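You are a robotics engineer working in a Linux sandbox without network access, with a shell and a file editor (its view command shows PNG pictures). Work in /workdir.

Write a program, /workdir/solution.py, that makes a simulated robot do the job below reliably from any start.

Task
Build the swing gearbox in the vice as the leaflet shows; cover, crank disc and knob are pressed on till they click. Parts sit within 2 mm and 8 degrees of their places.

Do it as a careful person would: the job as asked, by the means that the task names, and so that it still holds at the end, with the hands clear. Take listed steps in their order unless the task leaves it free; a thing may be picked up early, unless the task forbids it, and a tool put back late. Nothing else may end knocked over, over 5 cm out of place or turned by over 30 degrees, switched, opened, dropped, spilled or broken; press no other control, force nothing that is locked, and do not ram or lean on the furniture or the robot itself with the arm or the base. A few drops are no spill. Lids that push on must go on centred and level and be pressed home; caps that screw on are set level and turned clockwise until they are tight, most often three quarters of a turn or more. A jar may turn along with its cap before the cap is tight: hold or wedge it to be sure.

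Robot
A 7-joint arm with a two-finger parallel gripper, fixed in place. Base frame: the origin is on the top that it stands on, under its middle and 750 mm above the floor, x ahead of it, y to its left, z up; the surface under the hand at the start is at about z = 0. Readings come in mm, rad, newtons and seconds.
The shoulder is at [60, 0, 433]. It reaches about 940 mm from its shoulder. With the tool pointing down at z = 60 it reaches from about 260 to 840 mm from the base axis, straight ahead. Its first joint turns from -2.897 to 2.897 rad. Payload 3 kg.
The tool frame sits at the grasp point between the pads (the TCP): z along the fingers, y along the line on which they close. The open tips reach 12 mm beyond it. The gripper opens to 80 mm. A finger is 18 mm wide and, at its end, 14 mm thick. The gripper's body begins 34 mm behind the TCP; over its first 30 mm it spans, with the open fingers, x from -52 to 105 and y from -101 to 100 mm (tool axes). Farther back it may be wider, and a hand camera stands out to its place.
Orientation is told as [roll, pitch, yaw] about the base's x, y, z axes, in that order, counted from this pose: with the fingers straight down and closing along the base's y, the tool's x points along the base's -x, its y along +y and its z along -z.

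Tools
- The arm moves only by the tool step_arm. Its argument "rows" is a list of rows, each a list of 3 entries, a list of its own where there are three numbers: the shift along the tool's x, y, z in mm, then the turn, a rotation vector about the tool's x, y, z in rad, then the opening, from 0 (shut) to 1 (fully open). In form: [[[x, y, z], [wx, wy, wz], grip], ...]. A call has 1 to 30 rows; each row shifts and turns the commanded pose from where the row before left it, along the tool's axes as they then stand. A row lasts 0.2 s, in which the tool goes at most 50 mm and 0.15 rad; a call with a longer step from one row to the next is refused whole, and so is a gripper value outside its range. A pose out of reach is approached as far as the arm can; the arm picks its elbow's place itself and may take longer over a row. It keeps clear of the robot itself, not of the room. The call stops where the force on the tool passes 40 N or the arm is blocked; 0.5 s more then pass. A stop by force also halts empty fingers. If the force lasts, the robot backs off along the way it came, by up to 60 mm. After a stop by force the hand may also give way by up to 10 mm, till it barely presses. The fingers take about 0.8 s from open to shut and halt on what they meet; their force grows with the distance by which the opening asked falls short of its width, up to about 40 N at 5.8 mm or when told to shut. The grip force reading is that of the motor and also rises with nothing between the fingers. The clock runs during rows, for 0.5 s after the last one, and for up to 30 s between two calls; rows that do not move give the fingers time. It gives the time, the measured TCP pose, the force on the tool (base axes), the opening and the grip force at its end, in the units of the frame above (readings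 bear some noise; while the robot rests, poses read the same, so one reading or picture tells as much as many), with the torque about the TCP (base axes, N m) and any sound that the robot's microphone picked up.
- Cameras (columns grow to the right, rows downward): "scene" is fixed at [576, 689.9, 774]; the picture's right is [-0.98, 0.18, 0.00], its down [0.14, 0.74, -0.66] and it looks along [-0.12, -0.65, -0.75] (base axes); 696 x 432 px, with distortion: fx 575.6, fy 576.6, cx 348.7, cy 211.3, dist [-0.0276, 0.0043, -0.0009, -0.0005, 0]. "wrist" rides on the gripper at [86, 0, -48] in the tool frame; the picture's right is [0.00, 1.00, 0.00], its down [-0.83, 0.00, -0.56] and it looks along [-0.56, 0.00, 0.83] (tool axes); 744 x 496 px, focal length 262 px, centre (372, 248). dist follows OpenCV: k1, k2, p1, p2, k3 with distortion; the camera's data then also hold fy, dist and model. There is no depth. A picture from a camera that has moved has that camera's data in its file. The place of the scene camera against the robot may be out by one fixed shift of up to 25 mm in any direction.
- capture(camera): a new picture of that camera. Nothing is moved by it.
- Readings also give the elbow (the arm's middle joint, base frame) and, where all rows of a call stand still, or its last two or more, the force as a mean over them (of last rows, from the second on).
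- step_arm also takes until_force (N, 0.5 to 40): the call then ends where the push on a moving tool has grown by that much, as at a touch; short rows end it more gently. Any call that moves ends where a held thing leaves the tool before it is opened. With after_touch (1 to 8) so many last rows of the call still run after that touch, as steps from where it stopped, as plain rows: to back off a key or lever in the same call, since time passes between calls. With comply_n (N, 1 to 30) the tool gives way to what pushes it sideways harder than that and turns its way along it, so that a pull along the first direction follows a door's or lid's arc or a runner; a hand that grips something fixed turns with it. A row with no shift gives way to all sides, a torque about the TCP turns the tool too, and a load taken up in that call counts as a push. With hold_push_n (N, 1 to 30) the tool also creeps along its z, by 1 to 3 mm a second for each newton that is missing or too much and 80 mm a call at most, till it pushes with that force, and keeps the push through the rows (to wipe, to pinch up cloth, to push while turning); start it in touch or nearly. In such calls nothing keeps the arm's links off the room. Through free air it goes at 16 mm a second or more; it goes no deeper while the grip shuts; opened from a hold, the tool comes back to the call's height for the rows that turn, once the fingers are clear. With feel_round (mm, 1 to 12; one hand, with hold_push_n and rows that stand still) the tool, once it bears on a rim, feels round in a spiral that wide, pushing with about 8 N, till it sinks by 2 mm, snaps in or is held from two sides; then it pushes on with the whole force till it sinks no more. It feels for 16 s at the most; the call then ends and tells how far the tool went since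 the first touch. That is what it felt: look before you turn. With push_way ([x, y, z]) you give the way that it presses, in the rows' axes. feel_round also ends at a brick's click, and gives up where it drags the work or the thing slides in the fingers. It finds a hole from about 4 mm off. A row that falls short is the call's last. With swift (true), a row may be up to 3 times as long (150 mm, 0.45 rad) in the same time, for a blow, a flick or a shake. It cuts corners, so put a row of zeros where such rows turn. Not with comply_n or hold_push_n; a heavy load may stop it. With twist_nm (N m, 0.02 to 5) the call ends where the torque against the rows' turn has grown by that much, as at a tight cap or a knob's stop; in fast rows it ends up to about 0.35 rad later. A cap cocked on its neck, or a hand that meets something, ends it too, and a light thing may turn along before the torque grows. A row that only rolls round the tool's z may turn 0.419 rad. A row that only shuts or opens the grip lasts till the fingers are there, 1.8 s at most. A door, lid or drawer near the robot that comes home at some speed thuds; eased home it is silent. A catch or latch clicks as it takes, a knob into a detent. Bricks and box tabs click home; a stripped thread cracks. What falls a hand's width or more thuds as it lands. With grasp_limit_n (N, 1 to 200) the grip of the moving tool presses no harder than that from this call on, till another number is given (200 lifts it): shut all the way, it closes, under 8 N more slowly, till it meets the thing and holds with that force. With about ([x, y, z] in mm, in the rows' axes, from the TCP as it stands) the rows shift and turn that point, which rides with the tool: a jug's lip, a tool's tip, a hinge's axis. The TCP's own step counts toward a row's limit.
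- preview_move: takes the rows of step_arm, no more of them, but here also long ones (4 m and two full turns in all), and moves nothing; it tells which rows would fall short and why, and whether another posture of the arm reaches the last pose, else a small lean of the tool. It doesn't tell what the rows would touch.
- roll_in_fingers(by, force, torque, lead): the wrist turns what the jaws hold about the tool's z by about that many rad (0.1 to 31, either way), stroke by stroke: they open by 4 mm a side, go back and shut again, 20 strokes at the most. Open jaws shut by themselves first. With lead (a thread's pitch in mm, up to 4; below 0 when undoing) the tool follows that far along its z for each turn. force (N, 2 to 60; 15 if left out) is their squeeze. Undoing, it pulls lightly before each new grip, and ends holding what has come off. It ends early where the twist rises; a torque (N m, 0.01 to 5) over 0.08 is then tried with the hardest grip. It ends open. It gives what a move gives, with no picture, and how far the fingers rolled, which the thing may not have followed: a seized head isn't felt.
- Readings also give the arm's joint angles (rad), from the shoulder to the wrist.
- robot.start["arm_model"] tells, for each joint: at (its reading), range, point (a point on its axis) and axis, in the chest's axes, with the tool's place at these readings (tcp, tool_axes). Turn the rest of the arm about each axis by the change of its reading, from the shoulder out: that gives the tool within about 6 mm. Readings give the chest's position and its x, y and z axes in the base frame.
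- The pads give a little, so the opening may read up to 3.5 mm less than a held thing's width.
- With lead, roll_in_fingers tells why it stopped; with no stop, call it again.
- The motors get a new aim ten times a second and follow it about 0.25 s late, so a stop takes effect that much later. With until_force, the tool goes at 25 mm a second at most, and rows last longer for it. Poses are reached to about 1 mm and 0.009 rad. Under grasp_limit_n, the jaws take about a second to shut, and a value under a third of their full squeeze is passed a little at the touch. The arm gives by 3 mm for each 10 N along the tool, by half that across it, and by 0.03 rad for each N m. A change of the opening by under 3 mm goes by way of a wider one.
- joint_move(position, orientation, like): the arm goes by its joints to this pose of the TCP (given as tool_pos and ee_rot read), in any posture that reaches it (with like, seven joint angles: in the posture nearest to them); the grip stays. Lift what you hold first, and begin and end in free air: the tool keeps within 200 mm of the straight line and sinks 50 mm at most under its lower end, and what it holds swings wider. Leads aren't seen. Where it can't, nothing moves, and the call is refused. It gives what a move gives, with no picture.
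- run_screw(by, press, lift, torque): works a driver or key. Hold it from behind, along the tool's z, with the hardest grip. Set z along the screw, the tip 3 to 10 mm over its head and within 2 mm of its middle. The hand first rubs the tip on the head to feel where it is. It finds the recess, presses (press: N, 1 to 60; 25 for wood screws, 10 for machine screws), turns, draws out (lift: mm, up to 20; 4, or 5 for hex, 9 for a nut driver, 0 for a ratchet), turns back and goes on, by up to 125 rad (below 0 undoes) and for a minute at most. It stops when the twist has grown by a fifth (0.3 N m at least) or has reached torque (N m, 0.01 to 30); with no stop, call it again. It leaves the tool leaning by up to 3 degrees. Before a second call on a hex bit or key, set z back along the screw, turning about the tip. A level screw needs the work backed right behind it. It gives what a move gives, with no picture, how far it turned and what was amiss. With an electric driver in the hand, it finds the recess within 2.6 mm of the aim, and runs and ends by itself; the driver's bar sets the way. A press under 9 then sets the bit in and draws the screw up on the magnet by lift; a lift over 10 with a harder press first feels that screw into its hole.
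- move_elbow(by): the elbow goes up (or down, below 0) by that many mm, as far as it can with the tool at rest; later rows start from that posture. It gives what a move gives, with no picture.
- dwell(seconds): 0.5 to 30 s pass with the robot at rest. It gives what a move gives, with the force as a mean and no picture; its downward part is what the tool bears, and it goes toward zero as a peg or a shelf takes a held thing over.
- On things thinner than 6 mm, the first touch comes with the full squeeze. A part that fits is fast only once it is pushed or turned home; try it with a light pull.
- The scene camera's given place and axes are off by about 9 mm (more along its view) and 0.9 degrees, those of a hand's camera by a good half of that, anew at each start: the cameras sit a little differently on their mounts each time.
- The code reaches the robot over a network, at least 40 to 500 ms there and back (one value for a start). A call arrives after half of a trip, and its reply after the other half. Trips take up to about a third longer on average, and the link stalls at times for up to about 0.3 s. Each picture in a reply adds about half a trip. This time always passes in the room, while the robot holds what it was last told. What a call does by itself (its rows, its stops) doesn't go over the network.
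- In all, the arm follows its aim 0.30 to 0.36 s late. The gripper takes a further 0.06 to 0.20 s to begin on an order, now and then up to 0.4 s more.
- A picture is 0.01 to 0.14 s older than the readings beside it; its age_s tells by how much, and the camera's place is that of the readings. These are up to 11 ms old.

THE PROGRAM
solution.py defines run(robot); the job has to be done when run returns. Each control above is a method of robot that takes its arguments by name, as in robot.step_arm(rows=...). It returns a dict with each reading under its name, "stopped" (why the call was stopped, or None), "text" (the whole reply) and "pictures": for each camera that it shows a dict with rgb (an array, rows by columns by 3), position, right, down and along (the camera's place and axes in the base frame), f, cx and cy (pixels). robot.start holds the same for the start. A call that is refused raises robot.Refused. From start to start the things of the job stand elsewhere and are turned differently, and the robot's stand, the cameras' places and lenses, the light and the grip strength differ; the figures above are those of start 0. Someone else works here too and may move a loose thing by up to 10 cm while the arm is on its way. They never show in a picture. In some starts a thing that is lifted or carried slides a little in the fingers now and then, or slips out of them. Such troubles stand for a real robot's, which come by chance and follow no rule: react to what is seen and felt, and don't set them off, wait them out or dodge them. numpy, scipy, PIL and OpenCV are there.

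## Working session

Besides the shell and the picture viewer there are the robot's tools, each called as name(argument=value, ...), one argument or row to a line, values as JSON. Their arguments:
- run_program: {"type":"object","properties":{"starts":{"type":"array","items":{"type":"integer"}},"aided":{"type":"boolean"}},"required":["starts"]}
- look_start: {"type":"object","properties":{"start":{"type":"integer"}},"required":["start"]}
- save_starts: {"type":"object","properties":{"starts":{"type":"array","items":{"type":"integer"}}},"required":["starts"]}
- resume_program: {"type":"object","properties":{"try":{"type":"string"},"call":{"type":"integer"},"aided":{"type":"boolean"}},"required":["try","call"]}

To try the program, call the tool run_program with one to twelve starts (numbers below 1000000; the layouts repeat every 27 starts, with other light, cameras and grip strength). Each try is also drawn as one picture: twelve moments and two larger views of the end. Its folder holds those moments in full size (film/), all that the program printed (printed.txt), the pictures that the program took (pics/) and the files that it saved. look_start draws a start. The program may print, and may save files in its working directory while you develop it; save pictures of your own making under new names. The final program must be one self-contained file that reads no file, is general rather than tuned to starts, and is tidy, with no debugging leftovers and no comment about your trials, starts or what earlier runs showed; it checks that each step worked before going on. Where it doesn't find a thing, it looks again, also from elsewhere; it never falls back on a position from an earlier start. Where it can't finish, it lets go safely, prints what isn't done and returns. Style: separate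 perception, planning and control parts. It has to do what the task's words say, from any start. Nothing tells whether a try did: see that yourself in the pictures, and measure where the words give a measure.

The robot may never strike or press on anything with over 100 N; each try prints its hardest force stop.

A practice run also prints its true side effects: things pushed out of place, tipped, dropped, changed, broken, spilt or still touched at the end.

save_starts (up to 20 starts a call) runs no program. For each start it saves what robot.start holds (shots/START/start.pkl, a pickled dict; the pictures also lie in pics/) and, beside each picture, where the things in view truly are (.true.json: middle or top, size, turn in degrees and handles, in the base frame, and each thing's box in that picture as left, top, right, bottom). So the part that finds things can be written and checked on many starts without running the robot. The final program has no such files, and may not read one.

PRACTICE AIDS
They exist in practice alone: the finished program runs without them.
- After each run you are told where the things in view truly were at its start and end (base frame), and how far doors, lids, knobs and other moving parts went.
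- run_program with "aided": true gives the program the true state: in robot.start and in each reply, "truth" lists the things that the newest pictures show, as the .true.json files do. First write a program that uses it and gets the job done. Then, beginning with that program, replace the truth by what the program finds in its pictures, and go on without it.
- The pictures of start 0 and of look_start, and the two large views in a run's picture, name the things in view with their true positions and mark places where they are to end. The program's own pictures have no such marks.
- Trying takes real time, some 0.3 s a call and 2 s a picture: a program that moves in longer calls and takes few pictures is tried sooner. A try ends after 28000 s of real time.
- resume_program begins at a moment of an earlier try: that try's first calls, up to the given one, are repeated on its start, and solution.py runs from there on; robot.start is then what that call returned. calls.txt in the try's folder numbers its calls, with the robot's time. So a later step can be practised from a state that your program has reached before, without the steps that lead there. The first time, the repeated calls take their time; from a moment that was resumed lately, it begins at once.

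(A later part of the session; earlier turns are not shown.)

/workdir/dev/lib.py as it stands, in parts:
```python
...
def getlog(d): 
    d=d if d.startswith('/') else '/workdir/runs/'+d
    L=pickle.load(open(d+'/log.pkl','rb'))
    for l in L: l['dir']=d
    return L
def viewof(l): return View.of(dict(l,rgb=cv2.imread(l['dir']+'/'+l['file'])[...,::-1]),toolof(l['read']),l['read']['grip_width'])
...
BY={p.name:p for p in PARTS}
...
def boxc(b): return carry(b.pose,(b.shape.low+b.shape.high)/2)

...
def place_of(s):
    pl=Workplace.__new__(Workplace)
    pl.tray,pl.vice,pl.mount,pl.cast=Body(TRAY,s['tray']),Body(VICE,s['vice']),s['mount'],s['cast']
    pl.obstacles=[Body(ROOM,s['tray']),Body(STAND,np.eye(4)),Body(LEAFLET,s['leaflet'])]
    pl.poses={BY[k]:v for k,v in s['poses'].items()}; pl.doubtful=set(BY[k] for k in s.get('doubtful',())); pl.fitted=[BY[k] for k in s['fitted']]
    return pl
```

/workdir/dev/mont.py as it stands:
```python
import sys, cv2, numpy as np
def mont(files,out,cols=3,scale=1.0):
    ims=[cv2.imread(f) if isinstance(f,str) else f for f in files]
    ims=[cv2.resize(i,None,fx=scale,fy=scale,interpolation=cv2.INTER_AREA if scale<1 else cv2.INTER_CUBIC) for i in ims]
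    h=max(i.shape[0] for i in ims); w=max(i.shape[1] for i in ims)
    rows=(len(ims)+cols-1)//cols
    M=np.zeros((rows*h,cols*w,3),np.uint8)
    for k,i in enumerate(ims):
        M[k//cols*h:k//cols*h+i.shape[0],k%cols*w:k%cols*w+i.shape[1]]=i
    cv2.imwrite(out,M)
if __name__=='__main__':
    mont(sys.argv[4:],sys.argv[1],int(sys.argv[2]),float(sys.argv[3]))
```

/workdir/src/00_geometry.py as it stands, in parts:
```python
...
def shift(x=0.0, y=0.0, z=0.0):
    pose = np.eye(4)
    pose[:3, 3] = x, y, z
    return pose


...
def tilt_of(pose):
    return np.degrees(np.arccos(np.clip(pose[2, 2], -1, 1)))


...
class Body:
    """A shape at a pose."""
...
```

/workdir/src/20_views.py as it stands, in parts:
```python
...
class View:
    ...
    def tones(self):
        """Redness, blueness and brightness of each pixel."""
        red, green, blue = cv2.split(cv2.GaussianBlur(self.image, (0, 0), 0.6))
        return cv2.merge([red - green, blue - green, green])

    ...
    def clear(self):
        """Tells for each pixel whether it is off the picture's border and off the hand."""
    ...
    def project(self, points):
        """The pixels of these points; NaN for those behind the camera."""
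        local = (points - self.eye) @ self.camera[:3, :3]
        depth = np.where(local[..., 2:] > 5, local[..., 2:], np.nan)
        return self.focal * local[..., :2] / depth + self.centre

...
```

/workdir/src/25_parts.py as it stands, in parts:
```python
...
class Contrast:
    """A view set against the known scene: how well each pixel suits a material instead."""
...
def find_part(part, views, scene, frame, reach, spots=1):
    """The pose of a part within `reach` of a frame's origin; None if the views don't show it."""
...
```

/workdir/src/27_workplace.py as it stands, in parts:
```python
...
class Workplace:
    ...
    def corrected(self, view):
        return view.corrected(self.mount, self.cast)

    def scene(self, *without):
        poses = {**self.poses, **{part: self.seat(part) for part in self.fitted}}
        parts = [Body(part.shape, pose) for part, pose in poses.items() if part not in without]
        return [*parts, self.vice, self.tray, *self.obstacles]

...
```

```bash
cd /workdir && cat src/40_arm.py src/50_job.py; cat mk.sh loc.sh two.sh py
```

```text
# ======================================================================================
# Control
# ======================================================================================

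class Arm:
    """Gives the robot its orders and keeps its latest readings."""

    def __init__(self, robot):
        self.robot = robot
        self.readings = robot.start
        self.aim = self.tool
        self.grip = min(1.0, self.opening / FULL_OPENING)
        self.sounds = ''

    @property
    def tool(self):
        pose = shift(*self.readings['tool_pos'])
        pose[:3, :3] = Rotation.from_euler('xyz', self.readings['ee_rot']).as_matrix()
        return pose @ FINGERS_DOWN

    @property
    def joints(self):
        return np.array(self.readings['joint angles'])

    @property
    def opening(self):
        return self.readings['grip_width']

    @property
    def force(self):
        return np.array(self.readings.get('mean force', self.readings['ft_force']))

    def view(self, camera):
        picture = self.robot.capture(camera=camera)['pictures'][camera]
        return View.of(picture, self.tool, self.opening)

    def jump(self, pose, joints=None):
        """Goes to a pose by the joints, which ends nearer to it than a straight move."""
        angles = Rotation.from_matrix((pose @ FINGERS_DOWN)[:3, :3]).as_euler('xyz')
        like = self.joints if joints is None else joints
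        self._order(self.robot.joint_move, pose, position=pose[:3, 3].tolist(),
                    orientation=angles.tolist(), like=like.tolist())

    def settle(self, pose):
        """Goes to a pose close by, once more if it misses it by much."""
        for _ in range(2):
            self.jump(pose)
            if norm((pose - self.tool)[:3, 3]) < 0.6 or norm(self.force) > 3:
                break

    def slide(self, pose, step=15.0, touch=None):
        """Goes straight to a pose, or till the force has grown by `touch`: then gives True."""
        start, travel = self.aim, (pose - self.aim)[:3, 3]
        rotation = rotation_between(start, pose)
        count = int(np.clip(np.ceil(max(norm(travel) / step, norm(rotation) / 0.05)), 1, 30))
        rows = [[(travel @ (start @ turn(*np.degrees(rotation) * i / count))[:3, :3] / count).tolist(),
                 (rotation / count).tolist(), self.grip] for i in range(count)]
        guard = {'until_force': touch} if touch else {}
        return self._order(self.robot.step_arm, pose, rows=rows, **guard)

    def is_held_down(self):
        """Tries with a light pull whether the thing in the fingers is fast."""
        start = self.tool
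        for rise in (1, 2, 3):
            self.jump(shift(z=rise) @ start)
            if self.force[2] < -2.5:
                self.jump(start)
                return True
        return False

    def set_opening(self, opening, squeeze=200.0):
        """Moves the fingers. If they jam as they spread, they draw back, and it gives False."""
        opening = np.clip(opening, 0, FULL_OPENING)
        if self.grip and abs(opening - self.opening) < 1:
            return True
        self.grip = float(opening / FULL_OPENING)
        rows = [[[0, 0, 0], [0, 0, 0], self.grip]] * 2
        for _ in range(2):
            self._order(self.robot.step_arm, self.aim, rows=rows, grasp_limit_n=squeeze)
            if self.opening > opening - 1.5:
                return True
        self.set_opening(self.opening - 6)
        return False

    def _order(self, control, aim, **arguments):
        """Runs one of the robot's controls; tells whether it ended at a touch that was asked for."""
        try:
            self.readings = control(**arguments)
        except self.robot.Refused as refusal:
            raise Refusal(f'the robot refused a move: {refusal}') from refusal
        self.sounds += ''.join(line for line in self.readings['text'].splitlines() if 'heard:' in line)
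        stopped = self.readings['stopped']
        self.aim = self.tool if stopped else aim
        if stopped and 'as was asked' not in stopped:
            raise Setback(stopped.split(';')[0])
        return bool(stopped)


# ======================================================================================
# The job
# ======================================================================================

TRIES = 6           # setbacks with one part before the job is given up
EMPTY = 0.8         # fingers shut farther than this hold nothing
SEARCH = [(0, 0)] + [(radius * np.cos(angle), radius * np.sin(angle))
                     for radius, count in ((2, 6), (4, 10))
                     for angle in np.linspace(0, 2 * np.pi, count, endpoint=False)]


class Job:
    """Fits the parts in turn. A step that fails raises Setback, and its part is tried anew."""

    def __init__(self, robot):
        self.arm = Arm(robot)
        self.kinematics = Kinematics(robot.start)
        self.router = self.place = None
        self.part = self.held = None        # what is in the hand, and its pose in the tool's frame

    # ---- Getting about and looking ----

    def go(self, poses, scene=None):
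        """Goes by a free way to the first of some poses, in a posture that suits them all."""
        load = carry(self.held, self.part.shape.points) if self.part else np.zeros((0, 3))
        scene = scene or self.place.scene()
        for stop in self.router.route(self.arm.joints, poses, self.arm.opening, load, scene):
            self.swing_to(*stop)

    def swing_to(self, pose, joints):
        """Goes by the joints; in two halves if the way is long or the robot refuses it whole."""
        length = abs(joints - self.arm.joints).max()
        if length < 2.2:
            try:
                return self.arm.jump(pose, joints)
            except Refusal:
                if length < 0.3:
                    return self.arm.slide(pose)
        halfway = (joints + self.arm.joints) / 2
        self.swing_to(self.kinematics.forward(halfway)[0], halfway)
        self.swing_to(pose, joints)

    def look(self):
        return self.place.corrected(self.arm.view('wrist'))

    def look_at(self, point, count, part):
        """Views of a point of a part from several sides."""
        self.arm.set_opening(FULL_OPENING)
        views = []
        for _ in range(count):
            eyes = [view.eye for view in views]
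            pose = viewing_pose(self.router, point, self.arm.tool, eyes, self.place.scene(),
                                self.place.scene(part))
            if pose is not None:
                self.go([pose])
                views.append(self.look())
        return views

    def survey(self, tray, scene, spread):
        self.arm.set_opening(FULL_OPENING)
        views = []
        for pose in survey_poses(self.router, tray, scene, spread):
            self.go([pose], scene)
            views.append(self.arm.view('wrist'))
        return views

    def resurvey(self, spread):
        place = self.place
        return [place.corrected(view) for view in self.survey(place.tray, place.scene(), spread)]

    def get_bearings(self):
        """Finds the tray, surveys the table, calibrates the camera and takes stock of the parts."""
        views = [self.arm.view('scene')]
        for swing in (0, 60, -120):
            if swing:
                self.arm.slide(self.arm.aim @ turn(z=swing))
            views.append(self.arm.view('wrist'))
            if (pose := find_tray(views)) is not None:
                break
        else:
            raise Setback('the tray is not seen')
        way = (pose @ shift(*HUB) - self.arm.tool)[:2, 3]
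        self.arm.slide(shift(*way * min(1, 120 / norm(way)), 200 - self.arm.tool[2, 3]) @ self.arm.tool)
        views.append(self.arm.view('wrist'))
        for spread in (0, -0.3, 0.3):
            if (better := find_tray(views[-5:])) is not None:
                pose = better
            tray = Body(TRAY, pose)
            self.router = Router(self.kinematics, tray)
            views = self.survey(tray, cautious_scene(tray), spread)
            try:
                self.place = Workplace(views)
                break
            except Setback as setback:
                print(f'Looking again: {setback}.')
        else:
            raise Setback('the camera could not be calibrated on the tray')
        self.router = Router(self.kinematics, self.place.tray)
        self.place.take_stock(PARTS, [self.place.corrected(view) for view in views])

    def locate(self, part):
        """Measures a part from close by, after a search if it isn't where it was."""
        place = self.place
        for spread in (0, 0.35, -0.35, None):
            for _ in range(3 if part in place.poses else 0):
                middle = carry(place.poses[part], part.shape.middle)
                views = self.look_at(middle, 3, part)
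                pose = find_part(part, views, place.scene(part), shift(*middle[:2]), (130, 130), 2) if views else None
                if pose is None:
                    break
                place.poses[part] = pose
                if norm(carry(pose, part.shape.middle) - middle) < 25:
                    place.doubtful.discard(part)
                    return
            if spread is not None:
                place.take_stock([part], self.resurvey(spread))
        raise Setback('it is nowhere to be seen')

    def inspect(self, part):
        """Tells whether a part is seen on its seat."""
        place = self.place
        top = carry(place.seat(part), (0, 0, part.shape.high[2]))
        for count in (2, 4):
            views = self.look_at(top, count, part)
            place.follow_vice(views)
            if place.sees_seated(part, views):
                return True
        return False

    def review(self, part):
        """Finds the vice anew, and checks the step before this part, unless the part hides it."""
        place = self.place
        place.find_vice(self.resurvey(0))
        hidden = part in place.poses and norm((place.poses[part] - place.vice.pose)[:2, 3]) < 40
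        if place.fitted and not hidden and not self.inspect(place.fitted[-1]):
            place.take_back()

    # ---- Taking a part ----

    def plan_grasp(self, part):
        place = self.place
        pose, scene = place.poses[part], place.scene(part)
        grasp = (fitting_grasp(part, pose, place.vice, self.router, scene)
                 or turning_grasp(part, pose, place.vice, self.router, scene)
                 or freeing_grasp(part, pose, self.router, scene))
        place.doubtful.add(part)
        if grasp: note('grasp', part.name, grasp.for_fitting, tilt_of(place.poses[part]), tilt_of(grasp.tool), grasp.width)
        return grasp

    def shove(self, part):
        """Shoves a part that the fingers cannot get round into the open."""
        arm, place = self.arm, self.place
        stroke = shoving_stroke(part, place.poses[part], self.router, place.scene(part))
        if stroke is None:
            raise Setback('the fingers cannot get at it')
        _, start, _, end, away = stroke
        note('SHOVE', part.name, start, end)
        arm.set_opening(0)
        self.go(stroke)
        if arm.slide(shift(z=3) @ start, touch=4):
            raise Setback('the fingers met something on the way to it')
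        arm.settle(start)
        arm.slide(end, step=3, touch=3)
        place.poses[part] = end @ inv(start) @ place.poses[part]
        self.draw_out(away @ inv(end) @ arm.aim)

    def approach(self, part, grasp):
        """Brings the open fingers before a part, and checks that it is still there."""
        place = self.place
        self.arm.set_opening(grasp.opening)
        self.go(way_in(grasp.tool))
        if not is_still_there(Body(part.shape, place.poses[part]), self.look(), place.scene(part)):
            raise Setback('it is no longer where it was')

    def grip(self, part, grasp):
        arm = self.arm
        if arm.slide(grasp.tool @ shift(z=-3), touch=5):
            raise Setback('the fingers met something on the way to it')
        arm.settle(grasp.tool)
        self.held = inv(arm.tool) @ grasp.part_pose
        self.held[1, 3] = (inv(grasp.tool) @ grasp.part_pose)[1, 3]
        arm.set_opening(0, part.squeeze)
        if not -3.5 < arm.opening - grasp.width < 1.5:
            arm.set_opening(max(grasp.opening, arm.opening + 5))
            raise Setback('the fingers did not close on it as expected')
        self.part = part
        del self.place.poses[part]
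        self.look()

    def draw_out(self, pose):
        """Draws the hand straight out; if something holds it back, the fingers leave that."""
        arm, start = self.arm, self.arm.tool
        if arm.slide(pose, touch=8) or norm(arm.force) > 8:
            arm.slide(start, step=5)
            if self.part:
                self.let_go(5)
            else:
                arm.set_opening(arm.opening - 4)
            raise Setback('something holds the hand back')

    def lift(self):
        self.draw_out(shift(z=APPROACH) @ self.arm.aim)
        self.check_hold()
        self.look()

    def retreat(self):
        self.draw_out(self.arm.aim @ shift(z=-APPROACH))

    def check_hold(self):
        if self.arm.opening < EMPTY:
            raise Setback('it slipped out of the fingers')

    def let_go(self, by):
        arm, width, pose = self.arm, self.arm.opening, self.arm.tool @ self.held
        if not arm.set_opening(width + by) and arm.opening > width - 1.5:
            raise Setback('the fingers cannot open')
        self.place.poses[self.part] = pose
        self.part = None

    def set_down(self):
        """Leaves the held part on the table, as nearly upright as it can be."""
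        place, part = self.place, self.part
        tool = free_spot(part, self.held, place.tray, self.router, place.scene())
        self.go(way_in(tool)[::-1])
        if self.arm.slide(shift(z=8) @ tool, touch=4):
            place.obstacles.append(Body(LUMP, shift(*tool[:2, 3])))
            raise Setback('something is in the way of setting it down')
        self.look()
        self.arm.slide(tool, step=3, touch=3)
        self.let_go(9)
        place.poses[part] = at_rest(Body(part.shape, place.poses[part]), place.tray.pose[2, 3])
        self.retreat()

    def stand_up(self, part):
        """Sets the held part down. If it is then on its side, it is caught again before it rolls off."""
        place = self.place
        self.lift()
        self.set_down()
        how = part, place.poses[part], place.vice, self.router, place.scene(part)
        if tilt_of(place.poses[part]) > 45 and (grasp := turning_grasp(*how, level=True)):
            self.arm.set_opening(grasp.width + 40)
            self.go(way_in(grasp.tool))
            self.look()
            self.grip(part, grasp)
            self.lift()
            self.set_down()

    def fetch(self, part):
        """Ends with a part in the grasp for fitting, after standing it upright if need be."""
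        for _ in range(6):
            if grasp := self.plan_grasp(part):
                self.approach(part, grasp)
                self.grip(part, grasp)
                if grasp.for_fitting:
                    return
                self.stand_up(part)
            else:
                self.shove(part)
            self.locate(part)
        raise Setback('it does not come to stand upright')

    # ---- Fitting a part ----

    def tool_at(self, height, offset):
        """The tool's pose that has the held part at a height, and that far off its seat's axis."""
        return fitting_pose(self.part, self.place.vice, height, offset) @ inv(self.held)

    def held_at(self):
        """The height of the held part in the vice's frame, and its offset from its seat's axis."""
        foot = (inv(self.place.vice.pose) @ self.arm.tool @ self.held)[:3, 3]
        return foot[2], foot[:2] - self.part.seat[:2]

    def bring(self, part):
        """Carries the held part over its seat, and checks the vice and the hold from there."""
        place = self.place
        self.lift()
        self.go([self.tool_at(height, (0, 0)) for height in (part.hover, part.lowest)])
        view = self.look()
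        body = Body(part.shape, view.tool @ self.held)
        if not place.sees_vice(view, [body]):
            raise Setback('the vice is no longer where it was')
        place.follow_vice([view], [body])
        sag = sag_of(body, view, place.scene(), part.shape.high[2] - part.tips)
        self.held = inv(view.tool) @ shift(z=-sag) @ body.pose

    def thread(self, entry):
        """Feels the held part onto the top of a pin or shaft at this height."""
        arm, below = self.arm, entry - 3
        if arm.slide(self.tool_at(entry + 5, (0, 0)), touch=6):
            raise Setback('it met something above its place')
        self.look()
        for offset in SEARCH:
            arm.settle(self.tool_at(entry + 2, offset))
            for _ in range(2):
                arm.jump(self.tool_at(below, offset))
                height, offset = self.held_at()
                note('thread', height - below, offset, arm.force)
                if height < below + 1.2:
                    return
            arm.jump(self.tool_at(entry + 2, offset))
        raise Setback('it does not slip on')

    def lower(self, part):
        """Takes a threaded part down as far as the hand can follow it."""
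        _, offset = self.held_at()
        if part.lean:
            self.arm.settle(self.tool_at(part.let_go, offset - (0.8, 0)))
        elif part.let_go:
            self.arm.slide(self.tool_at(part.let_go, offset / 2), touch=6)
        else:
            self.arm.slide(self.tool_at(part.seat[2] - 6, offset), step=2, touch=5)
        note('seat', self.held_at()[0] - part.lowest, self.held_at()[1])
        if self.held_at()[0] > part.lowest + 5:
            raise Setback('it does not go down')

    def press(self, part):
        """Presses a threaded part down till it clicks."""
        _, offset = self.held_at()
        for force in (12, 25):
            self.arm.slide(self.tool_at(part.seat[2] - force / 2, offset), step=2, touch=force)
            note('seat', self.held_at()[0] - part.lowest, self.held_at()[1])
            if 'snap' in self.arm.sounds:
                return
            if self.held_at()[0] < part.seat[2] - 3:
                raise Setback('it went down past its place')
        if not self.arm.is_held_down():
            raise Setback('it does not click')

    def fit(self, part):
        arm, place = self.arm, self.place
        if part in place.doubtful:
            self.locate(part)
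        if part.clicks or not place.is_on_seat(part, place.poses[part]):
            self.fetch(part)
            height, offset = self.held_at()
            if norm(offset) > 2.5 or height > part.entries[-1] - 2:
                self.bring(part)
                for entry in part.entries:
                    self.thread(entry)
            (self.press if part.clicks else self.lower)(part)
            self.let_go(4.5 if part.lean else 7)
            if part.lean:
                arm.jump(nudged(arm.aim, place.vice.pose, (-2, 0, 3, 0, 0, 0)))
            self.retreat()
            if not self.inspect(part):
                raise Setback('it is not seen in its place')
        place.fitted.append(part)

    # ---- The whole ----

    def clear_hand(self):
        """Gets the hand free and empty."""
        arm, place = self.arm, self.place
        if arm.tool[2, 3] < CRUISE - 20:
            higher = shift(z=APPROACH) @ arm.tool
            if self.router.keeps_posture(arm.joints, higher, place.scene()):
                self.draw_out(higher)
            else:
                self.go([higher])
        if self.part and arm.opening < EMPTY:
            place.poses[self.part] = shift(*arm.tool[:2, 3], TRAY_FLOOR)
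            self.part = None
        if self.part:
            self.set_down()

    def build(self):
        self.get_bearings()
        place, setbacks, troubled = self.place, Counter(), False
        while len(place.fitted) < len(PARTS):
            part = PARTS[len(place.fitted)]
            self.arm.sounds = ''
            try:
                if troubled:
                    self.clear_hand()
                    self.review(part)
                    troubled = False
                else:
                    self.fit(part)
                if 'pop' in self.arm.sounds:
                    raise Setback('something was heard to pop off')
            except Setback as setback:
                note('SETBACK', part.name, setback)
                print(f'{part.name}: {setback}.')
                while 'pop' in self.arm.sounds and COVER in place.fitted:
                    place.take_back()
                setbacks[part] += 1
                if setbacks[part] == TRIES:
                    raise
                troubled = True

    def withdraw(self):
        self.clear_hand()
        tray = self.place.tray.pose
        poses = [tray @ shift(0, -200, 200) @ tool_turn(yaw) for yaw in range(0, 360, 45)]
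        self.go([min(poses, key=lambda pose: self.router.strain([pose], self.place.scene())
                     + norm(rotation_between(self.arm.tool, pose)))])


def run(robot):
    job = Job(robot)
    for step in (job.build, job.withdraw):
        try:
            step()
        except Setback as setback:
            print(f'Giving up: {setback}.')
        if not job.place:
            break
    missing = [part.name for part in PARTS[len(job.place.fitted) if job.place else 0:]]
    print(f'Not fitted: {", ".join(missing)}.' if missing else 'The gearbox is built.')
cd /workdir; cat src/*.py dev/spy.py $1 > solution.py
cd /workdir; (./py t_loc.py 0 "$@" > /tmp/a & ./py t_loc.py 1 "$@" > /tmp/b; wait); sort /tmp/a /tmp/b
cd /workdir; s=$1; shift; (./py $s 0 "$@" > /tmp/a & ./py $s 1 "$@" > /tmp/b; wait); sort /tmp/a /tmp/b
#!/bin/sh
cd /workdir/dev; export OMP_NUM_THREADS=1 OPENBLAS_NUM_THREADS=1; PYTHONPATH=$PYTHONPATH:/workdir/dev exec python "$@"
```

```bash
cd /workdir && cat dev/lib.py dev/spy.py dev/drops2.py dev/t_case.py dev/t_show.py dev/t_loc.py dev/t_sum.py dev/t_stock.py dev/ed.py
```

```text
import sys,pickle,json,glob,time,os; sys.path.insert(0,'/workdir/dev')
src=''.join(open(f).read() for f in sorted(glob.glob('/workdir/src/*.py')))
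open(f'/tmp/sol_{os.getpid()}.py','w').write(src); exec(compile(src,f'/tmp/sol_{os.getpid()}.py','exec'))
from mont import mont
np.set_printoptions(precision=2,suppress=True,linewidth=200)
def shot(n): return pickle.load(open(f'/workdir/shots/{n}/start.pkl','rb'))
def things(n): return {t['name']:t for c in('scene','wrist') for t in json.load(open(f'/workdir/shots/{n%27}/pics/000_{c}.true.json'))['things']}
def truth_tray(n):
    t=things(n)['gearbox cover']; A=turn(z=t['yaw']); p=np.round(A[:3,:3].T@t['centre']/5)*5-[145,40,0]; return A@shift(p[0],p[1],0)
def toolof(r):
    pose=shift(*r['tool_pos']); pose[:3,:3]=Rotation.from_euler('xyz',r['ee_rot']).as_matrix(); return pose@FINGERS_DOWN
def getlog(d): 
    d=d if d.startswith('/') else '/workdir/runs/'+d
    L=pickle.load(open(d+'/log.pkl','rb'))
    for l in L: l['dir']=d
    return L
def viewof(l): return View.of(dict(l,rgb=cv2.imread(l['dir']+'/'+l['file'])[...,::-1]),toolof(l['read']),l['read']['grip_width'])
def perr(T,P):
    E=inv(T)@P; return np.r_[E[:3,3],np.degrees(np.arctan2(E[1,0],E[0,0]))]
def draw(view,bodies,centre=None,half=None,size=400,scene=(),gamma=.7,text='',reach=None):
    im=(255*((np.exp(view.image)-10).clip(0,255)/255)**gamma).astype(np.uint8)[...,::-1]
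    if centre is None: s=size/744; o=np.zeros(2); dims=(size,int(496*s))
    else:
        h=half*262/((centre-view.eye)@view.camera[:3,2]); s=size/2/h; o=np.nan_to_num(view.project(np.array(centre)))-h; dims=(size,size)
    im=cv2.warpAffine(im,np.float32([[s,0,-o[0]*s],[0,s,-o[1]*s]]),dims,flags=cv2.INTER_CUBIC)
    for b in bodies:
        P=carry(b.pose,outline(b.shape,carry(inv(b.pose),view.eye))[0]); P=P[in_sight(P,view.eye,[b,*scene])]
        for u in view.project(P):
            if np.isfinite(u).all(): cv2.circle(im,tuple(((u-o)*s*4).astype(int).tolist()),4,(0,0,255),-1,cv2.LINE_AA,2)
        if reach:
            for u in match_edges(view,b,scene,reach).pixels: cv2.circle(im,tuple(((u-o)*s*4).astype(int).tolist()),4,(255,255,0),-1,cv2.LINE_AA,2)
    cv2.putText(im,text,(3,14),0,.5,(0,255,255),1); return im
DS=['016_start1','016_start2','016_start9']+['017_start%d'%n for n in (4,5,8,10,11,13,14,19,20,21,22,25)]
BY={p.name:p for p in PARTS}
def dataset(d):
    L=getlog(d); tp,vp,m=pickle.load(open(L[0]['dir']+'/cal.pkl','rb')); tray=Body(TRAY,tp)
    cast=colour_cast([viewof(l).corrected(m,0) for l in L if l['tag']=='survey'],tray)
    for l in L: l['v']=viewof(l).corrected(m,cast)
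    scene=[Body(VICE,vp),tray]+find_obstacles([l['v'] for l in L if l['tag']=='survey'],tray)
    rack={p:Body(p.shape,tp@shift(*p.rack)) for p in (WASHER,SHAFT,WHEEL,SPRING,COVER)}
    return L,scene,rack,cast
def boxc(b): return carry(b.pose,(b.shape.low+b.shape.high)/2)

def closeviews(L,p):
    S=[l for l in L if l['tag']==p.name]; t=S[-1]['truth'][p.name]
    S2=[l for l in S if norm(np.subtract(l['truth'][p.name]['centre'],t['centre']))<2]
    if len(S2)<2: S2=[l for l in S if l not in S2 or 0] if False else [l for l in S if norm(np.subtract(l['truth'][p.name]['centre'],t['centre']))>=2]
    return [l['v'] for l in S2],S2[-1]['truth'][p.name]
def note(*a): pass
def place_of(s):
    pl=Workplace.__new__(Workplace)
    pl.tray,pl.vice,pl.mount,pl.cast=Body(TRAY,s['tray']),Body(VICE,s['vice']),s['mount'],s['cast']
    pl.obstacles=[Body(ROOM,s['tray']),Body(STAND,np.eye(4)),Body(LEAFLET,s['leaflet'])]
    pl.poses={BY[k]:v for k,v in s['poses'].items()}; pl.doubtful=set(BY[k] for k in s.get('doubtful',())); pl.fitted=[BY[k] for k in s['fitted']]
    return pl


# ---- development only
import pickle as _pk, time as _time, sys as _sys, traceback as _tb
np.set_printoptions(precision=2,suppress=True,linewidth=200)
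_LOG=open('notes.txt','w')
def note(*a): print('#',*[np.r_[x[:3,3],tilt_of(x)].round(1) if getattr(x,'shape',0)==(4,4) else '%.2f'%x if isinstance(x,(float,np.floating)) else np.array(x) if isinstance(x,tuple) else x for x in a],file=_LOG,flush=True)
class Spy:
    def __init__(s,robot):
        s.r=robot; s.start=robot.start; s.Refused=robot.Refused; s.log=[]; s.last=robot.start; s.truth={}; s.n=0; s.note(robot.start); s.job=None
    def note(s,o):
        for t in o.get('truth') or []: s.truth[t['name']]=dict(t,n=s.n)
    def state(s):
        j=s.job
        if j is None or j.place is None: return None
        pl=j.place
        return dict(tray=pl.tray.pose,vice=pl.vice.pose,mount=pl.mount,cast=pl.cast,leaflet=pl.obstacles[2].pose,poses={p.name:P.copy() for p,P in pl.poses.items()},part=j.part and j.part.name,held=None if j.held is None else j.held.copy(),fitted=[p.name for p in pl.fitted],doubtful=[p.name for p in pl.doubtful])
    def __getattr__(s,name):
        def call(**kw):
            f=_sys._getframe(1); st=[]; part=None
            while f:
                st.append(f.f_code.co_name)
                if part is None and isinstance(f.f_locals.get('part'),Part): part=f.f_locals['part'].name
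                f=f.f_back
            st=[x for x in st[:st.index('build') if 'build' in st else 4][::-1] if x not in('_order','view','fit')]
            try: o=getattr(s.r,name)(**kw)
            except s.Refused as e: note('REFUSED',name,str(e)); raise
            s.n+=1; s.note(o); tag='/'.join(st)
            if name=='capture':
                pic=dict(o['pictures'][kw['camera']]); f=f'x{len(s.log):03d}.png'; cv2.imwrite(f,pic.pop('rgb')[...,::-1])
                s.log.append(dict(pic,file=f,tag=tag,part=part,n=s.n,truth=dict(s.truth),state=s.state(),read={k:v for k,v in s.last.items() if k not in('pictures','truth','text','arm_model')}))
                print(s.n,tag,f,file=_LOG,flush=True)
            else:
                s.last=o; P=shift(*o['tool_pos']); P[:3,:3]=Rotation.from_euler('xyz',o['ee_rot']).as_matrix(); P=P@FINGERS_DOWN; ex=''
                if s.job and s.job.place:
                    P=inv(s.job.place.vice.pose)@P; r=s.job.router.arm_room(np.array(o['joint angles']),s.job.place.obstacles); ex=' ARM%.0f'%r if r<20 else ''
                extra=[l for l in o['text'].splitlines() if 'heard' in l]
                print(s.n,'%.0fs'%o['time_s'],tag,P[:3,3].round(1),'y%.0f'%yaw_of(P),'F',np.array(o['ft_force']).round(0),'w',o['grip_width'],'q3 %.1f'%o['joint angles'][2]+ex,(o['stopped'] or '')[:110],*extra,file=_LOG,flush=True)
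            return o
        return call
_Job=Job; _run=run
def Job(robot):
    robot.job=_Job(robot); return robot.job
def run(robot):
    spy=Spy(robot); _pk.dump({k:v for k,v in robot.start.items() if k!='pictures'},open('start.pkl','wb'))
    try: _run(spy)
    except Exception: note(_tb.format_exc()); raise
    finally: _pk.dump(spy.log,open('log.pkl','wb')); note('cpu',_time.process_time())


_bring=_Job.bring; _dropped=set()
def bring(job,part):
    if part in _dropped or part not in job.todrop: return _bring(job,part)
    _dropped.add(part); arm,pl,rng=job.arm,job.place,job.rng; job.lift()
    goal=job.tool_at(part.hover+12,(0,0)); way=(goal-arm.tool)[:3,3]*(1,1,0); D=norm(way)
    f=rng.uniform(0.1,1-(75 if part in (WASHER,SPRING) else 25)/max(D,90))
    job.go([shift(*way*f+(0,0,max(0,goal[2,3]-arm.tool[2,3])))@arm.tool])
    v=(way/D*rng.uniform(3,12)@arm.tool[:3,:3]).tolist(); g=min(1,(arm.opening+8)/80)
    arm._order(arm.robot.step_arm,arm.aim@shift(*np.multiply(v,4)),rows=[[v,[0,0,0],0]]+[[v,[0,0,0],g]]*3)
    arm.grip=g; arm.robot.dwell(seconds=0.5); arm.set_opening(0); raise Setback('DROP')
_Job.bring=bring
_build=_Job.build
def build(job):
    s=job.arm.robot.start; job.rng=np.random.default_rng(int(s['pictures']['wrist']['rgb'].astype(int).sum())+SEED)
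    job.todrop=[PARTS[i] for i in job.rng.choice(8,NDROP,replace=False)]; _build(job)
_Job.build=build
from lib import *
rows=[]
for a in sys.argv[1:]:
    d,i=a.split(':'); d=d[:3]+'_start'+d[3:]; L=getlog(d); G=L[int(i):int(i)+3]; l=G[-1]; p=BY[l['part']]; pl=place_of(l['state']); t=l['truth'][p.name]; c=np.array(t['centre']); sc=pl.scene(p)
    vs=[pl.corrected(viewof(x)) for x in G]; C=[Contrast(v,sc) for v in vs]; m=carry(pl.poses[p],p.shape.middle); row=[]
    P=shift(*c-(0,0,0.5))@shift(*-(p.shape.low+p.shape.high)/2)
    print(a,[(s-c).round() for s in likely_spots(p,C,shift(*m[:2]),(130,130),4)],'upright',Evidence(p.shape,C,c).scores(P[None]),'%.1f'%refined(p,P,C,sc)[0])
    for k in C:
        g=k.gain(p.core.solids[0].colour,np.mgrid[:744,:496].T); im=np.float32(np.dstack([(-g*40).clip(0,255),(g*120).clip(0,255),g*0]))
        row+=[draw(k.view,[],c,p.shape.radius+12,200),draw(replace(k.view,image=np.log(im+10)),[],c,p.shape.radius+12,200)]
    rows.append(np.hstack(row))
cv2.imwrite('/workdir/v/a.png',np.vstack(rows))
from lib import *
ims=[]
for a in sys.argv[1:]:
    d,I=a.split(':'); L=getlog(d[:3]+'_start'+d[3:])
    for i in map(int,I.split(',')):
        l=L[i]; pl=place_of(l['state']); p=BY[l['part']]; v=pl.corrected(viewof(l))
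        ims.append(draw(v,[],np.array(l['truth'][p.name]['centre']),int(os.environ.get('H',40)),300,text='%s:%d'%(d,i)))
mont(ims,'/workdir/v/a.png',4)
"""re-run find_part on the close views of runs; args: half runs..."""
import lib
from lib import *
runs=sorted(os.path.basename(d) for a in sys.argv[2:] for d in glob.glob('/workdir/runs/'+a+'*'))
OUT=[]; seen=set(); N=[]; lib.note=lambda *a: N.append(a); k=0; ONLY=os.environ.get('ONLY','')
for d in runs:
    L=getlog(d); I=[i for i,l in enumerate(L) if l['tag'].endswith('locate/look_at/look')]
    for j in range(0,len(I)-2,3):
        G=[L[i] for i in I[j:j+3]]; l=G[-1]; p=BY[l['part']]
        if ONLY and p.name.split()[1] not in ONLY: continue
        t=l['truth'][p.name]; key=(d,p.name,tuple(t['centre']))
        if d>='032' and (key in seen or norm(carry(l['state']['poses'][p.name],p.shape.middle)-t['centre'])>100): continue
        seen.add(key); k+=1
        if k%2!=int(sys.argv[1]): continue
        pl=place_of(l['state']); vs=[pl.corrected(viewof(x)) for x in G]; m=carry(pl.poses[p],p.shape.middle); t=l['truth'].get(p.name); N.clear()
        P=find_part(p,vs,pl.scene(p),shift(*m[:2]),(130,130),2)
        tt=t.get('tilt',0); fold=lambda a: min(a,180-a) if p.reversible else a
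        def err(P): return np.round([norm(boxc(Body(p.shape,P))-t['centre']+(0,0,0.5)),fold(tilt_of(P))-fold(tt),p.keyed*(tt<30)*wrapped(np.degrees(np.arctan2(P[1,0],P[0,0]))-t['yaw'])],1)
        good=lambda e: e[0]<2.2 and abs(e[1])<7 and abs(e[2])<6
        C=[(n[1:4],err(n[4]),n[4] is P) for n in N if n[0]=='cand']; OUT.append((d,I[j],p.name,norm(m-t['centre']),tt,C))
        if (P is None and norm(m-t['centre'])<100) or P is not None and (not good(err(P)) or tt==0 and tilt_of(P)>1):
            print(d[:3]+d[9:],I[j],p.name.split()[1],carry(inv(pl.vice.pose),t['centre']).round(),'tilt',tt,'off %.0f'%norm(m-t['centre']),*['got %s %s'%(np.round(c[0],1),c[1]) for c in C if c[2]],*['good %s'%np.round(c[0],1) for c in C if good(c[1])][:2])
pickle.dump(OUT,open(f'/tmp/loc{sys.argv[1]}.pkl','wb')); print(k,'cases')
from lib import *
import re
runs=sorted(os.path.basename(d) for a in sys.argv[1:] for d in glob.glob('/workdir/runs/'+a+'*'))
for d in runs:
    T=open(f'/workdir/runs/{d}/notes.txt').read(); L=getlog(d)
    num=lambda k,i=0:[float(l.split()[len(k.split())+1+i]) for l in T.splitlines() if l.startswith('# '+k+' ')] or [np.nan]
    worst={}
    for l in L:
        s=l['state']; h=l['truth'].get('gearbox housing')
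        if not s or not h or h['n']!=l['n']: continue
        V=shift(*h['centre'][:2])@turn(z=h['yaw'])@shift(-8.25)
        for p in PARTS:
            t=l['truth'].get(p.name)
            if t and t['n']==l['n'] and (p.name in s['fitted'] or l['tag'].startswith('inspect') and l['part']==p.name):
                e=carry(inv(V),t['centre'])-boxc(Body(p.shape,shift(*p.seat))); worst[p.name]=(norm(e[:2]),e[2],min(t.get('tilt',0),180-t.get('tilt',0)),p.keyed*abs(wrapped(t['yaw']-h['yaw'])))
    W=np.array(list(worst.values()) or [[0]*4])
    F=max(norm(np.array(m.split(),float)) for m in re.findall(r'F \[(.*?)\]',T))
    print(d,'n',len(worst),'xy %.1f z %.1f..%.1f tilt %.0f yaw %.0f'%(W[:,0].max(),W[:,1].min(),W[:,1].max(),W[:,2].max(),W[:,3].max()),'| thr',len(num('thread'))-9,'insp %.1f'%min(num('inspect')),'pre %.1f %.1f'%(min(num('pregrasp')),max(num('pregrasp',1))),'blue %.2f'%min(num('blue')),'snaps',T.count('heard: snap'),'F %.0f'%F,'ARM',min([int(x) for x in re.findall(r'ARM(-?\d+)',T)] or [99]),*set(re.findall(r'heard: (?!snap)(.*)',T)))
    for l in T.splitlines():
        if re.match('# (SAG|SETBACK|Trace|REFUSED)',l): print('     ',l[:150])
import lib
from lib import *
runs=sorted(os.path.basename(d) for a in sys.argv[2:] for d in glob.glob('/workdir/runs/'+a+'*'))[int(sys.argv[1])::2]
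N=[]; lib.note=lambda *a: N.append(a)
for d in runs:
    L=getlog(d); S=[l for l in L if l['tag']=='get_bearings/survey']; l=[l for l in L if l['state']][0]; pl=place_of(l['state']); vs=[pl.corrected(viewof(x)) for x in S]
    pl.obstacles=find_obstacles(vs,pl.tray); t0=time.time(); pl.take_stock(PARTS,vs); o=''
    for p in PARTS:
        t=l['truth'][p.name]; e=norm(boxc(Body(p.shape,pl.poses[p]))-t['centre']) if p in pl.poses else 999
        if e>12 or p in pl.doubtful and p not in (GEAR,DISC,KNOB): o+=' %s true %s got %s'%(p.name,carry(inv(pl.tray.pose),t['centre']).round(),p in pl.poses and (inv(pl.tray.pose)@pl.poses[p])[:3,3].round())
    N.clear(); t0=time.time(); free_spot(KNOB,inv(shift(z=20)@tool_turn(0)),pl.tray,Router(Kinematics(pickle.load(open(l['dir']+'/start.pkl','rb'))),pl.tray),pl.scene())
    if o or N[0][1]>0: print(d,len(S),o,N[0][1:],'%.0fs'%(time.time()-t0))
def sub(p,*pairs):
    p='/workdir/'+p; s=open(p).read()
    for a,b in pairs:
        assert s.count(a)==1,(p,a,s.count(a))
        s=s.replace(a,b)
    open(p,'w').write(s)
def cut(p,a,b,new):
    p='/workdir/'+p; s=open(p).read(); i=s.index(a); j=s.index(b,i+1) if b else len(s)
    open(p,'w').write(s[:i]+new+s[j:])
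```

```bash
cd /workdir && for s in 39 45 40 41 46; do echo == $s; grep -E "SETBACK|x[0-9]+.png" runs/038_start$s/notes.txt | awk '/SETBACK/{print; last=""; next} {if ($2!=last) printf "%s:%s ", $3, $2; last=$2}' | sed 's/.png//g; s/look_at\/look//g; s/resurvey\/survey/RS/g' | tail -n 7 | cut -c1-420; done
```

```text
== 39
x000:get_bearings x003:get_bearings/survey x008:fetch/approach/look x009:fetch/grip/look x010:bring/lift/look # SETBACK thrust washer DROP
x011:review/RS x016:locate/ x022:fetch/approach/look x023:fetch/grip/look x024:bring/bring/lift/look x025:bring/bring/look x026:thread/look x027:inspect/ x029:locate/ x032:fetch/approach/look x033:fetch/grip/look x034:bring/bring/lift/look x035:bring/bring/look x036:thread/look x037:inspect/ x039:fetch/approach/look x040:fetch/grip/look x041:bring/lift/look # SETBACK clutch shaft DROP
x042:review/RS x047:review/inspect/ x049:locate/ x052:locate/RS # SETBACK clutch shaft it is nowhere to be seen
x067:review/RS x072:review/inspect/ x074:locate/RS x084:locate/ x087:locate/RS # SETBACK clutch shaft it is nowhere to be seen
x092:review/RS x097:review/inspect/ x099:locate/RS # SETBACK clutch shaft it is nowhere to be seen
x114:review/RS x119:review/inspect/ x121:locate/RS x131:locate/ x134:locate/RS # SETBACK clutch shaft it is nowhere to be seen
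== 45
x000:get_bearings x003:get_bearings/survey x008:fetch/approach/look x009:fetch/grip/look x010:bring/bring/lift/look x011:bring/bring/look x012:thread/look x013:inspect/ x015:locate/ x018:fetch/approach/look x019:fetch/grip/look x020:fetch/stand_up/lift/look x021:fetch/stand_up/set_down/look x022:fetch/locate/ x025:fetch/approach/look x026:fetch/grip/look x027:bring/bring/lift/look x028:bring/bring/look x029:thread/lo
x035:review/RS x040:review/inspect/ x042:locate/ x045:locate/RS # SETBACK clutch shaft it is nowhere to be seen
x060:review/RS x065:review/inspect/ x067:locate/RS # SETBACK clutch shaft it is nowhere to be seen
x082:review/RS x087:review/inspect/ x089:locate/RS x099:locate/ x102:locate/RS # SETBACK clutch shaft it is nowhere to be seen
x107:review/RS x112:review/inspect/ x114:locate/RS # SETBACK clutch shaft it is nowhere to be seen
== 40
x000:get_bearings x003:get_bearings/survey x008:fetch/approach/look x009:fetch/grip/look x010:bring/lift/look # SETBACK thrust washer DROP
x011:review/RS x016:locate/ x019:fetch/locate/ x022:fetch/approach/look x023:fetch/grip/look x024:fetch/stand_up/lift/look x025:fetch/stand_up/set_down/look x026:fetch/locate/ x029:fetch/approach/look x030:fetch/grip/look x031:bring/bring/lift/look x032:bring/bring/look x033:thread/look x034:inspect/ x036:locate/ x039:fetch/approach/look x040:fetch/grip/look x041:bring/lift/look # SETBACK crank gear DROP
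x042:review/RS x047:locate/ x050:locate/RS x055:locate/ x058:locate/RS x063:locate/ x066:locate/RS x071:locate/ # SETBACK crank gear it is nowhere to be seen
x074:review/RS x079:locate/ x082:locate/RS x092:locate/ x095:locate/RS x100:locate/ # SETBACK crank gear it is nowhere to be seen
x103:review/RS x108:locate/ x111:locate/RS x116:locate/ x119:locate/RS x124:locate/ x127:locate/RS # SETBACK crank gear it is nowhere to be seen
x132:review/RS x137:review/inspect/ x139:locate/RS x149:locate/ x152:locate/RS x157:locate/ # SETBACK crank gear it is nowhere to be seen
== 41
x000:get_bearings x003:get_bearings/survey x008:fetch/approach/look x009:fetch/grip/look x010:bring/bring/lift/look x011:bring/bring/look x012:thread/look x013:inspect/ x015:locate/ x018:fetch/approach/look x019:fetch/grip/look x020:bring/lift/look # SETBACK crank gear DROP
x021:review/RS x026:locate/ x029:locate/RS x034:locate/ x037:locate/RS x042:locate/ x045:locate/RS # SETBACK crank gear it is nowhere to be seen
x050:review/RS x055:review/inspect/ x057:locate/RS x062:locate/ x065:locate/RS x070:locate/ x073:locate/RS # SETBACK crank gear it is nowhere to be seen
x078:review/RS x083:review/inspect/ x085:locate/RS x090:locate/ x093:locate/RS x098:locate/ x101:locate/RS x106:locate/ x109:fetch/approach/look x110:fetch/grip/look x111:fetch/stand_up/lift/look # SETBACK crank gear the held thing left the tool
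x112:review/RS x117:review/inspect/ x119:locate/ x125:fetch/approach/look x126:fetch/grip/look x127:fetch/stand_up/lift/look # SETBACK crank gear the held thing left the tool
== 46
x011:review/RS x016:locate/ x019:fetch/approach/look x020:fetch/grip/look x021:bring/bring/lift/look x022:bring/bring/look x023:thread/look x024:inspect/ x026:locate/ x029:fetch/approach/look x030:fetch/grip/look x031:bring/lift/look # SETBACK crank gear DROP
x032:review/RS x037:review/inspect/ x039:locate/ x045:fetch/approach/look x046:fetch/grip/look x047:bring/bring/lift/look x048:bring/bring/look x049:thread/look x050:inspect/ x052:fetch/approach/look x053:fetch/grip/look x054:bring/bring/lift/look x055:bring/bring/look x056:thread/look x057:inspect/ x059:fetch/approach/look x060:fetch/grip/look x061:bring/lift/look # SETBACK worm wheel DROP
x062:review/RS x067:review/inspect/ x069:locate/ x072:fetch/approach/look x073:fetch/grip/look x074:fetch/stand_up/lift/look x075:fetch/stand_up/set_down/look x076:fetch/locate/ x079:fetch/approach/look x080:fetch/grip/look x081:bring/bring/lift/look x082:bring/bring/look x083:thread/look x084:inspect/ x086:fetch/approach/look x087:fetch/grip/look x088:bring/bring/lift/look x089:bring/bring/look x090:thread/look x091
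x096:review/RS x101:locate/ x104:locate/RS # SETBACK gearbox cover it is nowhere to be seen
x119:review/RS x124:review/inspect/ x126:locate/RS # SETBACK gearbox cover it is nowhere to be seen
x141:review/RS x146:review/inspect/ x148:locate/RS # SETBACK gearbox cover it is nowhere to be seen
x163:review/RS x168:review/inspect/ x170:locate/RS # SETBACK gearbox cover it is nowhere to be seen
```

```bash
cd /workdir && sh loc.sh 038
```

```text
03839 49 shaft [-66.   2.  36.] tilt 0 off 18
03840 47 gear [-12.   2.  57.] tilt 64 off 48
03841 26 gear [ 17. -83.  22.] tilt 105 off 63
03843 91 cover [62. 53. 24.] tilt 29 off 74
03845 42 shaft [-71.   3.  36.] tilt 0 off 20
03846 101 cover [44. 43. 31.] tilt 63 off 53
43 cases
43 cases
```

```bash
cd /workdir && ./py t_case.py 03839:49 03845:42 03840:47 03841:26 03843:91 03846:101
```

```text
03839:49 [array([ 60., -85.,  40.]), array([111., -61.,  40.]), array([-96.,  20., -24.]), array([ 135., -130.,    0.])] upright [0.16] 2.2
03845:42 [array([135., 128.,  40.]), array([111.,   2.,  24.]), array([ -0.,   2., -24.]), array([147.,  17.,  24.])] upright [0.1] 0.6
03840:47 [array([-67., -75., -54.]), array([-106.,  -72.,  -54.]), array([-31., -72., -54.]), array([  5., -72., -54.])] upright [-0.55] -3.4
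03841:26 [array([-1.,  1.,  6.]), array([-133.,   16.,  -18.]), array([-97.,  16., -18.]), array([-61.,  16., -18.])] upright [-0.25] -1.4
03843:91 [array([-8., 27., 12.]), array([ -8., -30., -12.]), array([ -47., -129.,  -20.]), array([  10., -129.,  -20.])] upright [-0.19] -2.8
03846:101 [array([ 19., -20., -20.]), array([-17.,  22., -12.]), array([-26.,  52.,  36.]), array([-56.,  64., -12.])] upright [-0.18] -3.3
```

View /workdir/v/a.png

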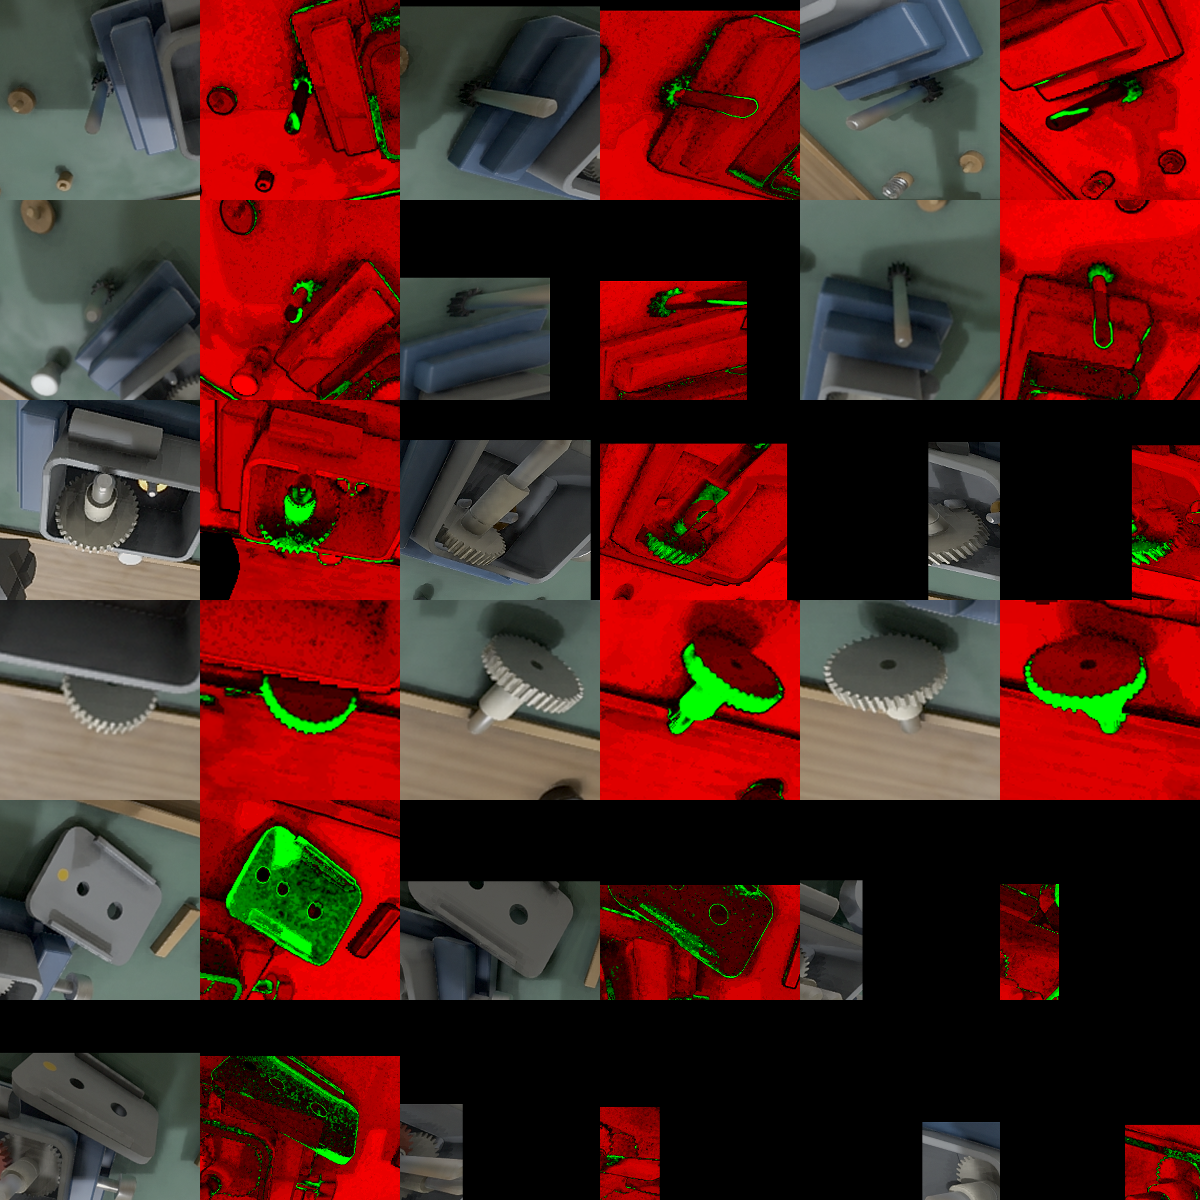

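```bash
cd /workdir && cat > dev/t_tone.py <<'E'
import lib
from lib import *
N=[]; lib.note=lambda *a: N.append(a)
for a,pts in (('03839:49',[(0,95,110),(1,110,102),(2,80,108)]),('03845:42',[(2,102,110)]),('03840:47',[(0,75,120),(1,60,130)]),('03841:26',[(1,150,75),(2,70,60)]),('03843:91',[(0,100,130),(1,80,110)]),('03846:101',[(0,100,80),(0,130,130)])):
    d,i=a.split(':'); d=d[:3]+'_start'+d[3:]; L=getlog(d); G=L[int(i):int(i)+3]; l=G[-1]; p=BY[l['part']]; pl=place_of(l['state']); t=l['truth'][p.name]; c=np.array(t['centre']); sc=pl.scene(p)
    vs=[pl.corrected(viewof(x)) for x in G]; o=[]
    for k,x,y in pts:
        v=vs[k]; h=(p.shape.radius+12)*262/((c-v.eye)@v.camera[:3,2]); u=(v.project(c)-h+np.array([x,y])*h/100).astype(int); C=Contrast(v,sc)
        o+=[np.median(v.tones[u[1]-1:u[1]+2,u[0]-1:u[0]+2],(0,1)),'%.0f'%C.usual[u[1],u[0]]]
    print(a,*o); N.clear()
    find_part(p,vs,sc,shift(*c[:2]),(15,15),1)
    print('    ',*['%s e%.0f t%.0f|'%(np.round(n[1:4],2),norm(boxc(Body(p.shape,n[4]))-c),tilt_of(n[4])) for n in N if n[0]=='cand'])
E
./py t_tone.py
```

```text
03839:49 [-0.17  0.02  3.85] 0 [-0.08 -0.17  3.95] 3 [-0.07  0.1   4.11] 0
     [ 0.19  2.2  -0.  ] e1 t0| [0.01 0.44 6.74] e29 t76| [-0.03  0.03  3.94] e30 t78| [ 0.01 -0.27  3.9 ] e34 t103| [0.01 0.82 3.89] e38 t94| [-0.5  -0.44 17.96] e42 t122|
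03845:42 [-0.11 -0.15  4.13] 8
     [ 0.11  0.68 -0.  ] e1 t0| [-0.03 -0.58  3.88] e38 t88| [-0.06 -0.65  3.9 ] e38 t89| [-0.16 -2.52  3.81] e36 t82| [-0.25 -2.69  3.93] e35 t81| [-0.07 -0.84  3.87] e39 t92|
03840:47 [ 0.03 -0.14  4.17] 19 [ 0.03 -0.13  4.02] 32
     [ 0.   -3.3   1.98] e48 t0| [ 0.   -3.3   8.12] e42 t90| [ 0.   -3.3   8.53] e38 t35| [-0.   -3.63  8.41] e48 t106| [-0.02  0.29  8.29] e50 t117| [-0.   -3.8   8.25] e54 t113|
03841:26 [-0.06 -0.12  4.  ] 7 [-0.05 -0.09  4.  ] 17
     [ 0.03 -1.22  3.93] e14 t132| [-0.1  -1.54  3.65] e12 t90| [-0.03 -1.13  1.53] e8 t121| [-0.06 -1.85  3.85] e14 t30| [-0.18 -2.02  3.89] e17 t133| [-0.06 -1.69  3.92] e16 t42|
03843:91 [-0.02  0.    4.57] 44 [-0.   -0.07  4.13] 144
     [ 0.02 -2.13  6.62] e18 t137| [ 0.02 -2.09  6.64] e18 t137| [-0.02 -1.98  7.34] e17 t9| [-0.02 -1.53  8.45] e29 t41| [-0.24 -2.48  4.15] e15 t173| [-0.24 -2.48  4.15] e15 t173|
03846:101 [-0.01 -0.06  3.91] 23 [ 0.   -0.07  4.07] 68
     [0.01 1.41 3.95] e21 t87| [ 0.01  0.36 -0.65] e26 t87| [ 0.01 -0.89  3.88] e19 t97| [ 0.01 -0.94  3.82] e20 t98| [ 0.   -2.12  3.62] e31 t79| [-0.   -2.3   3.44] e31 t78|
```

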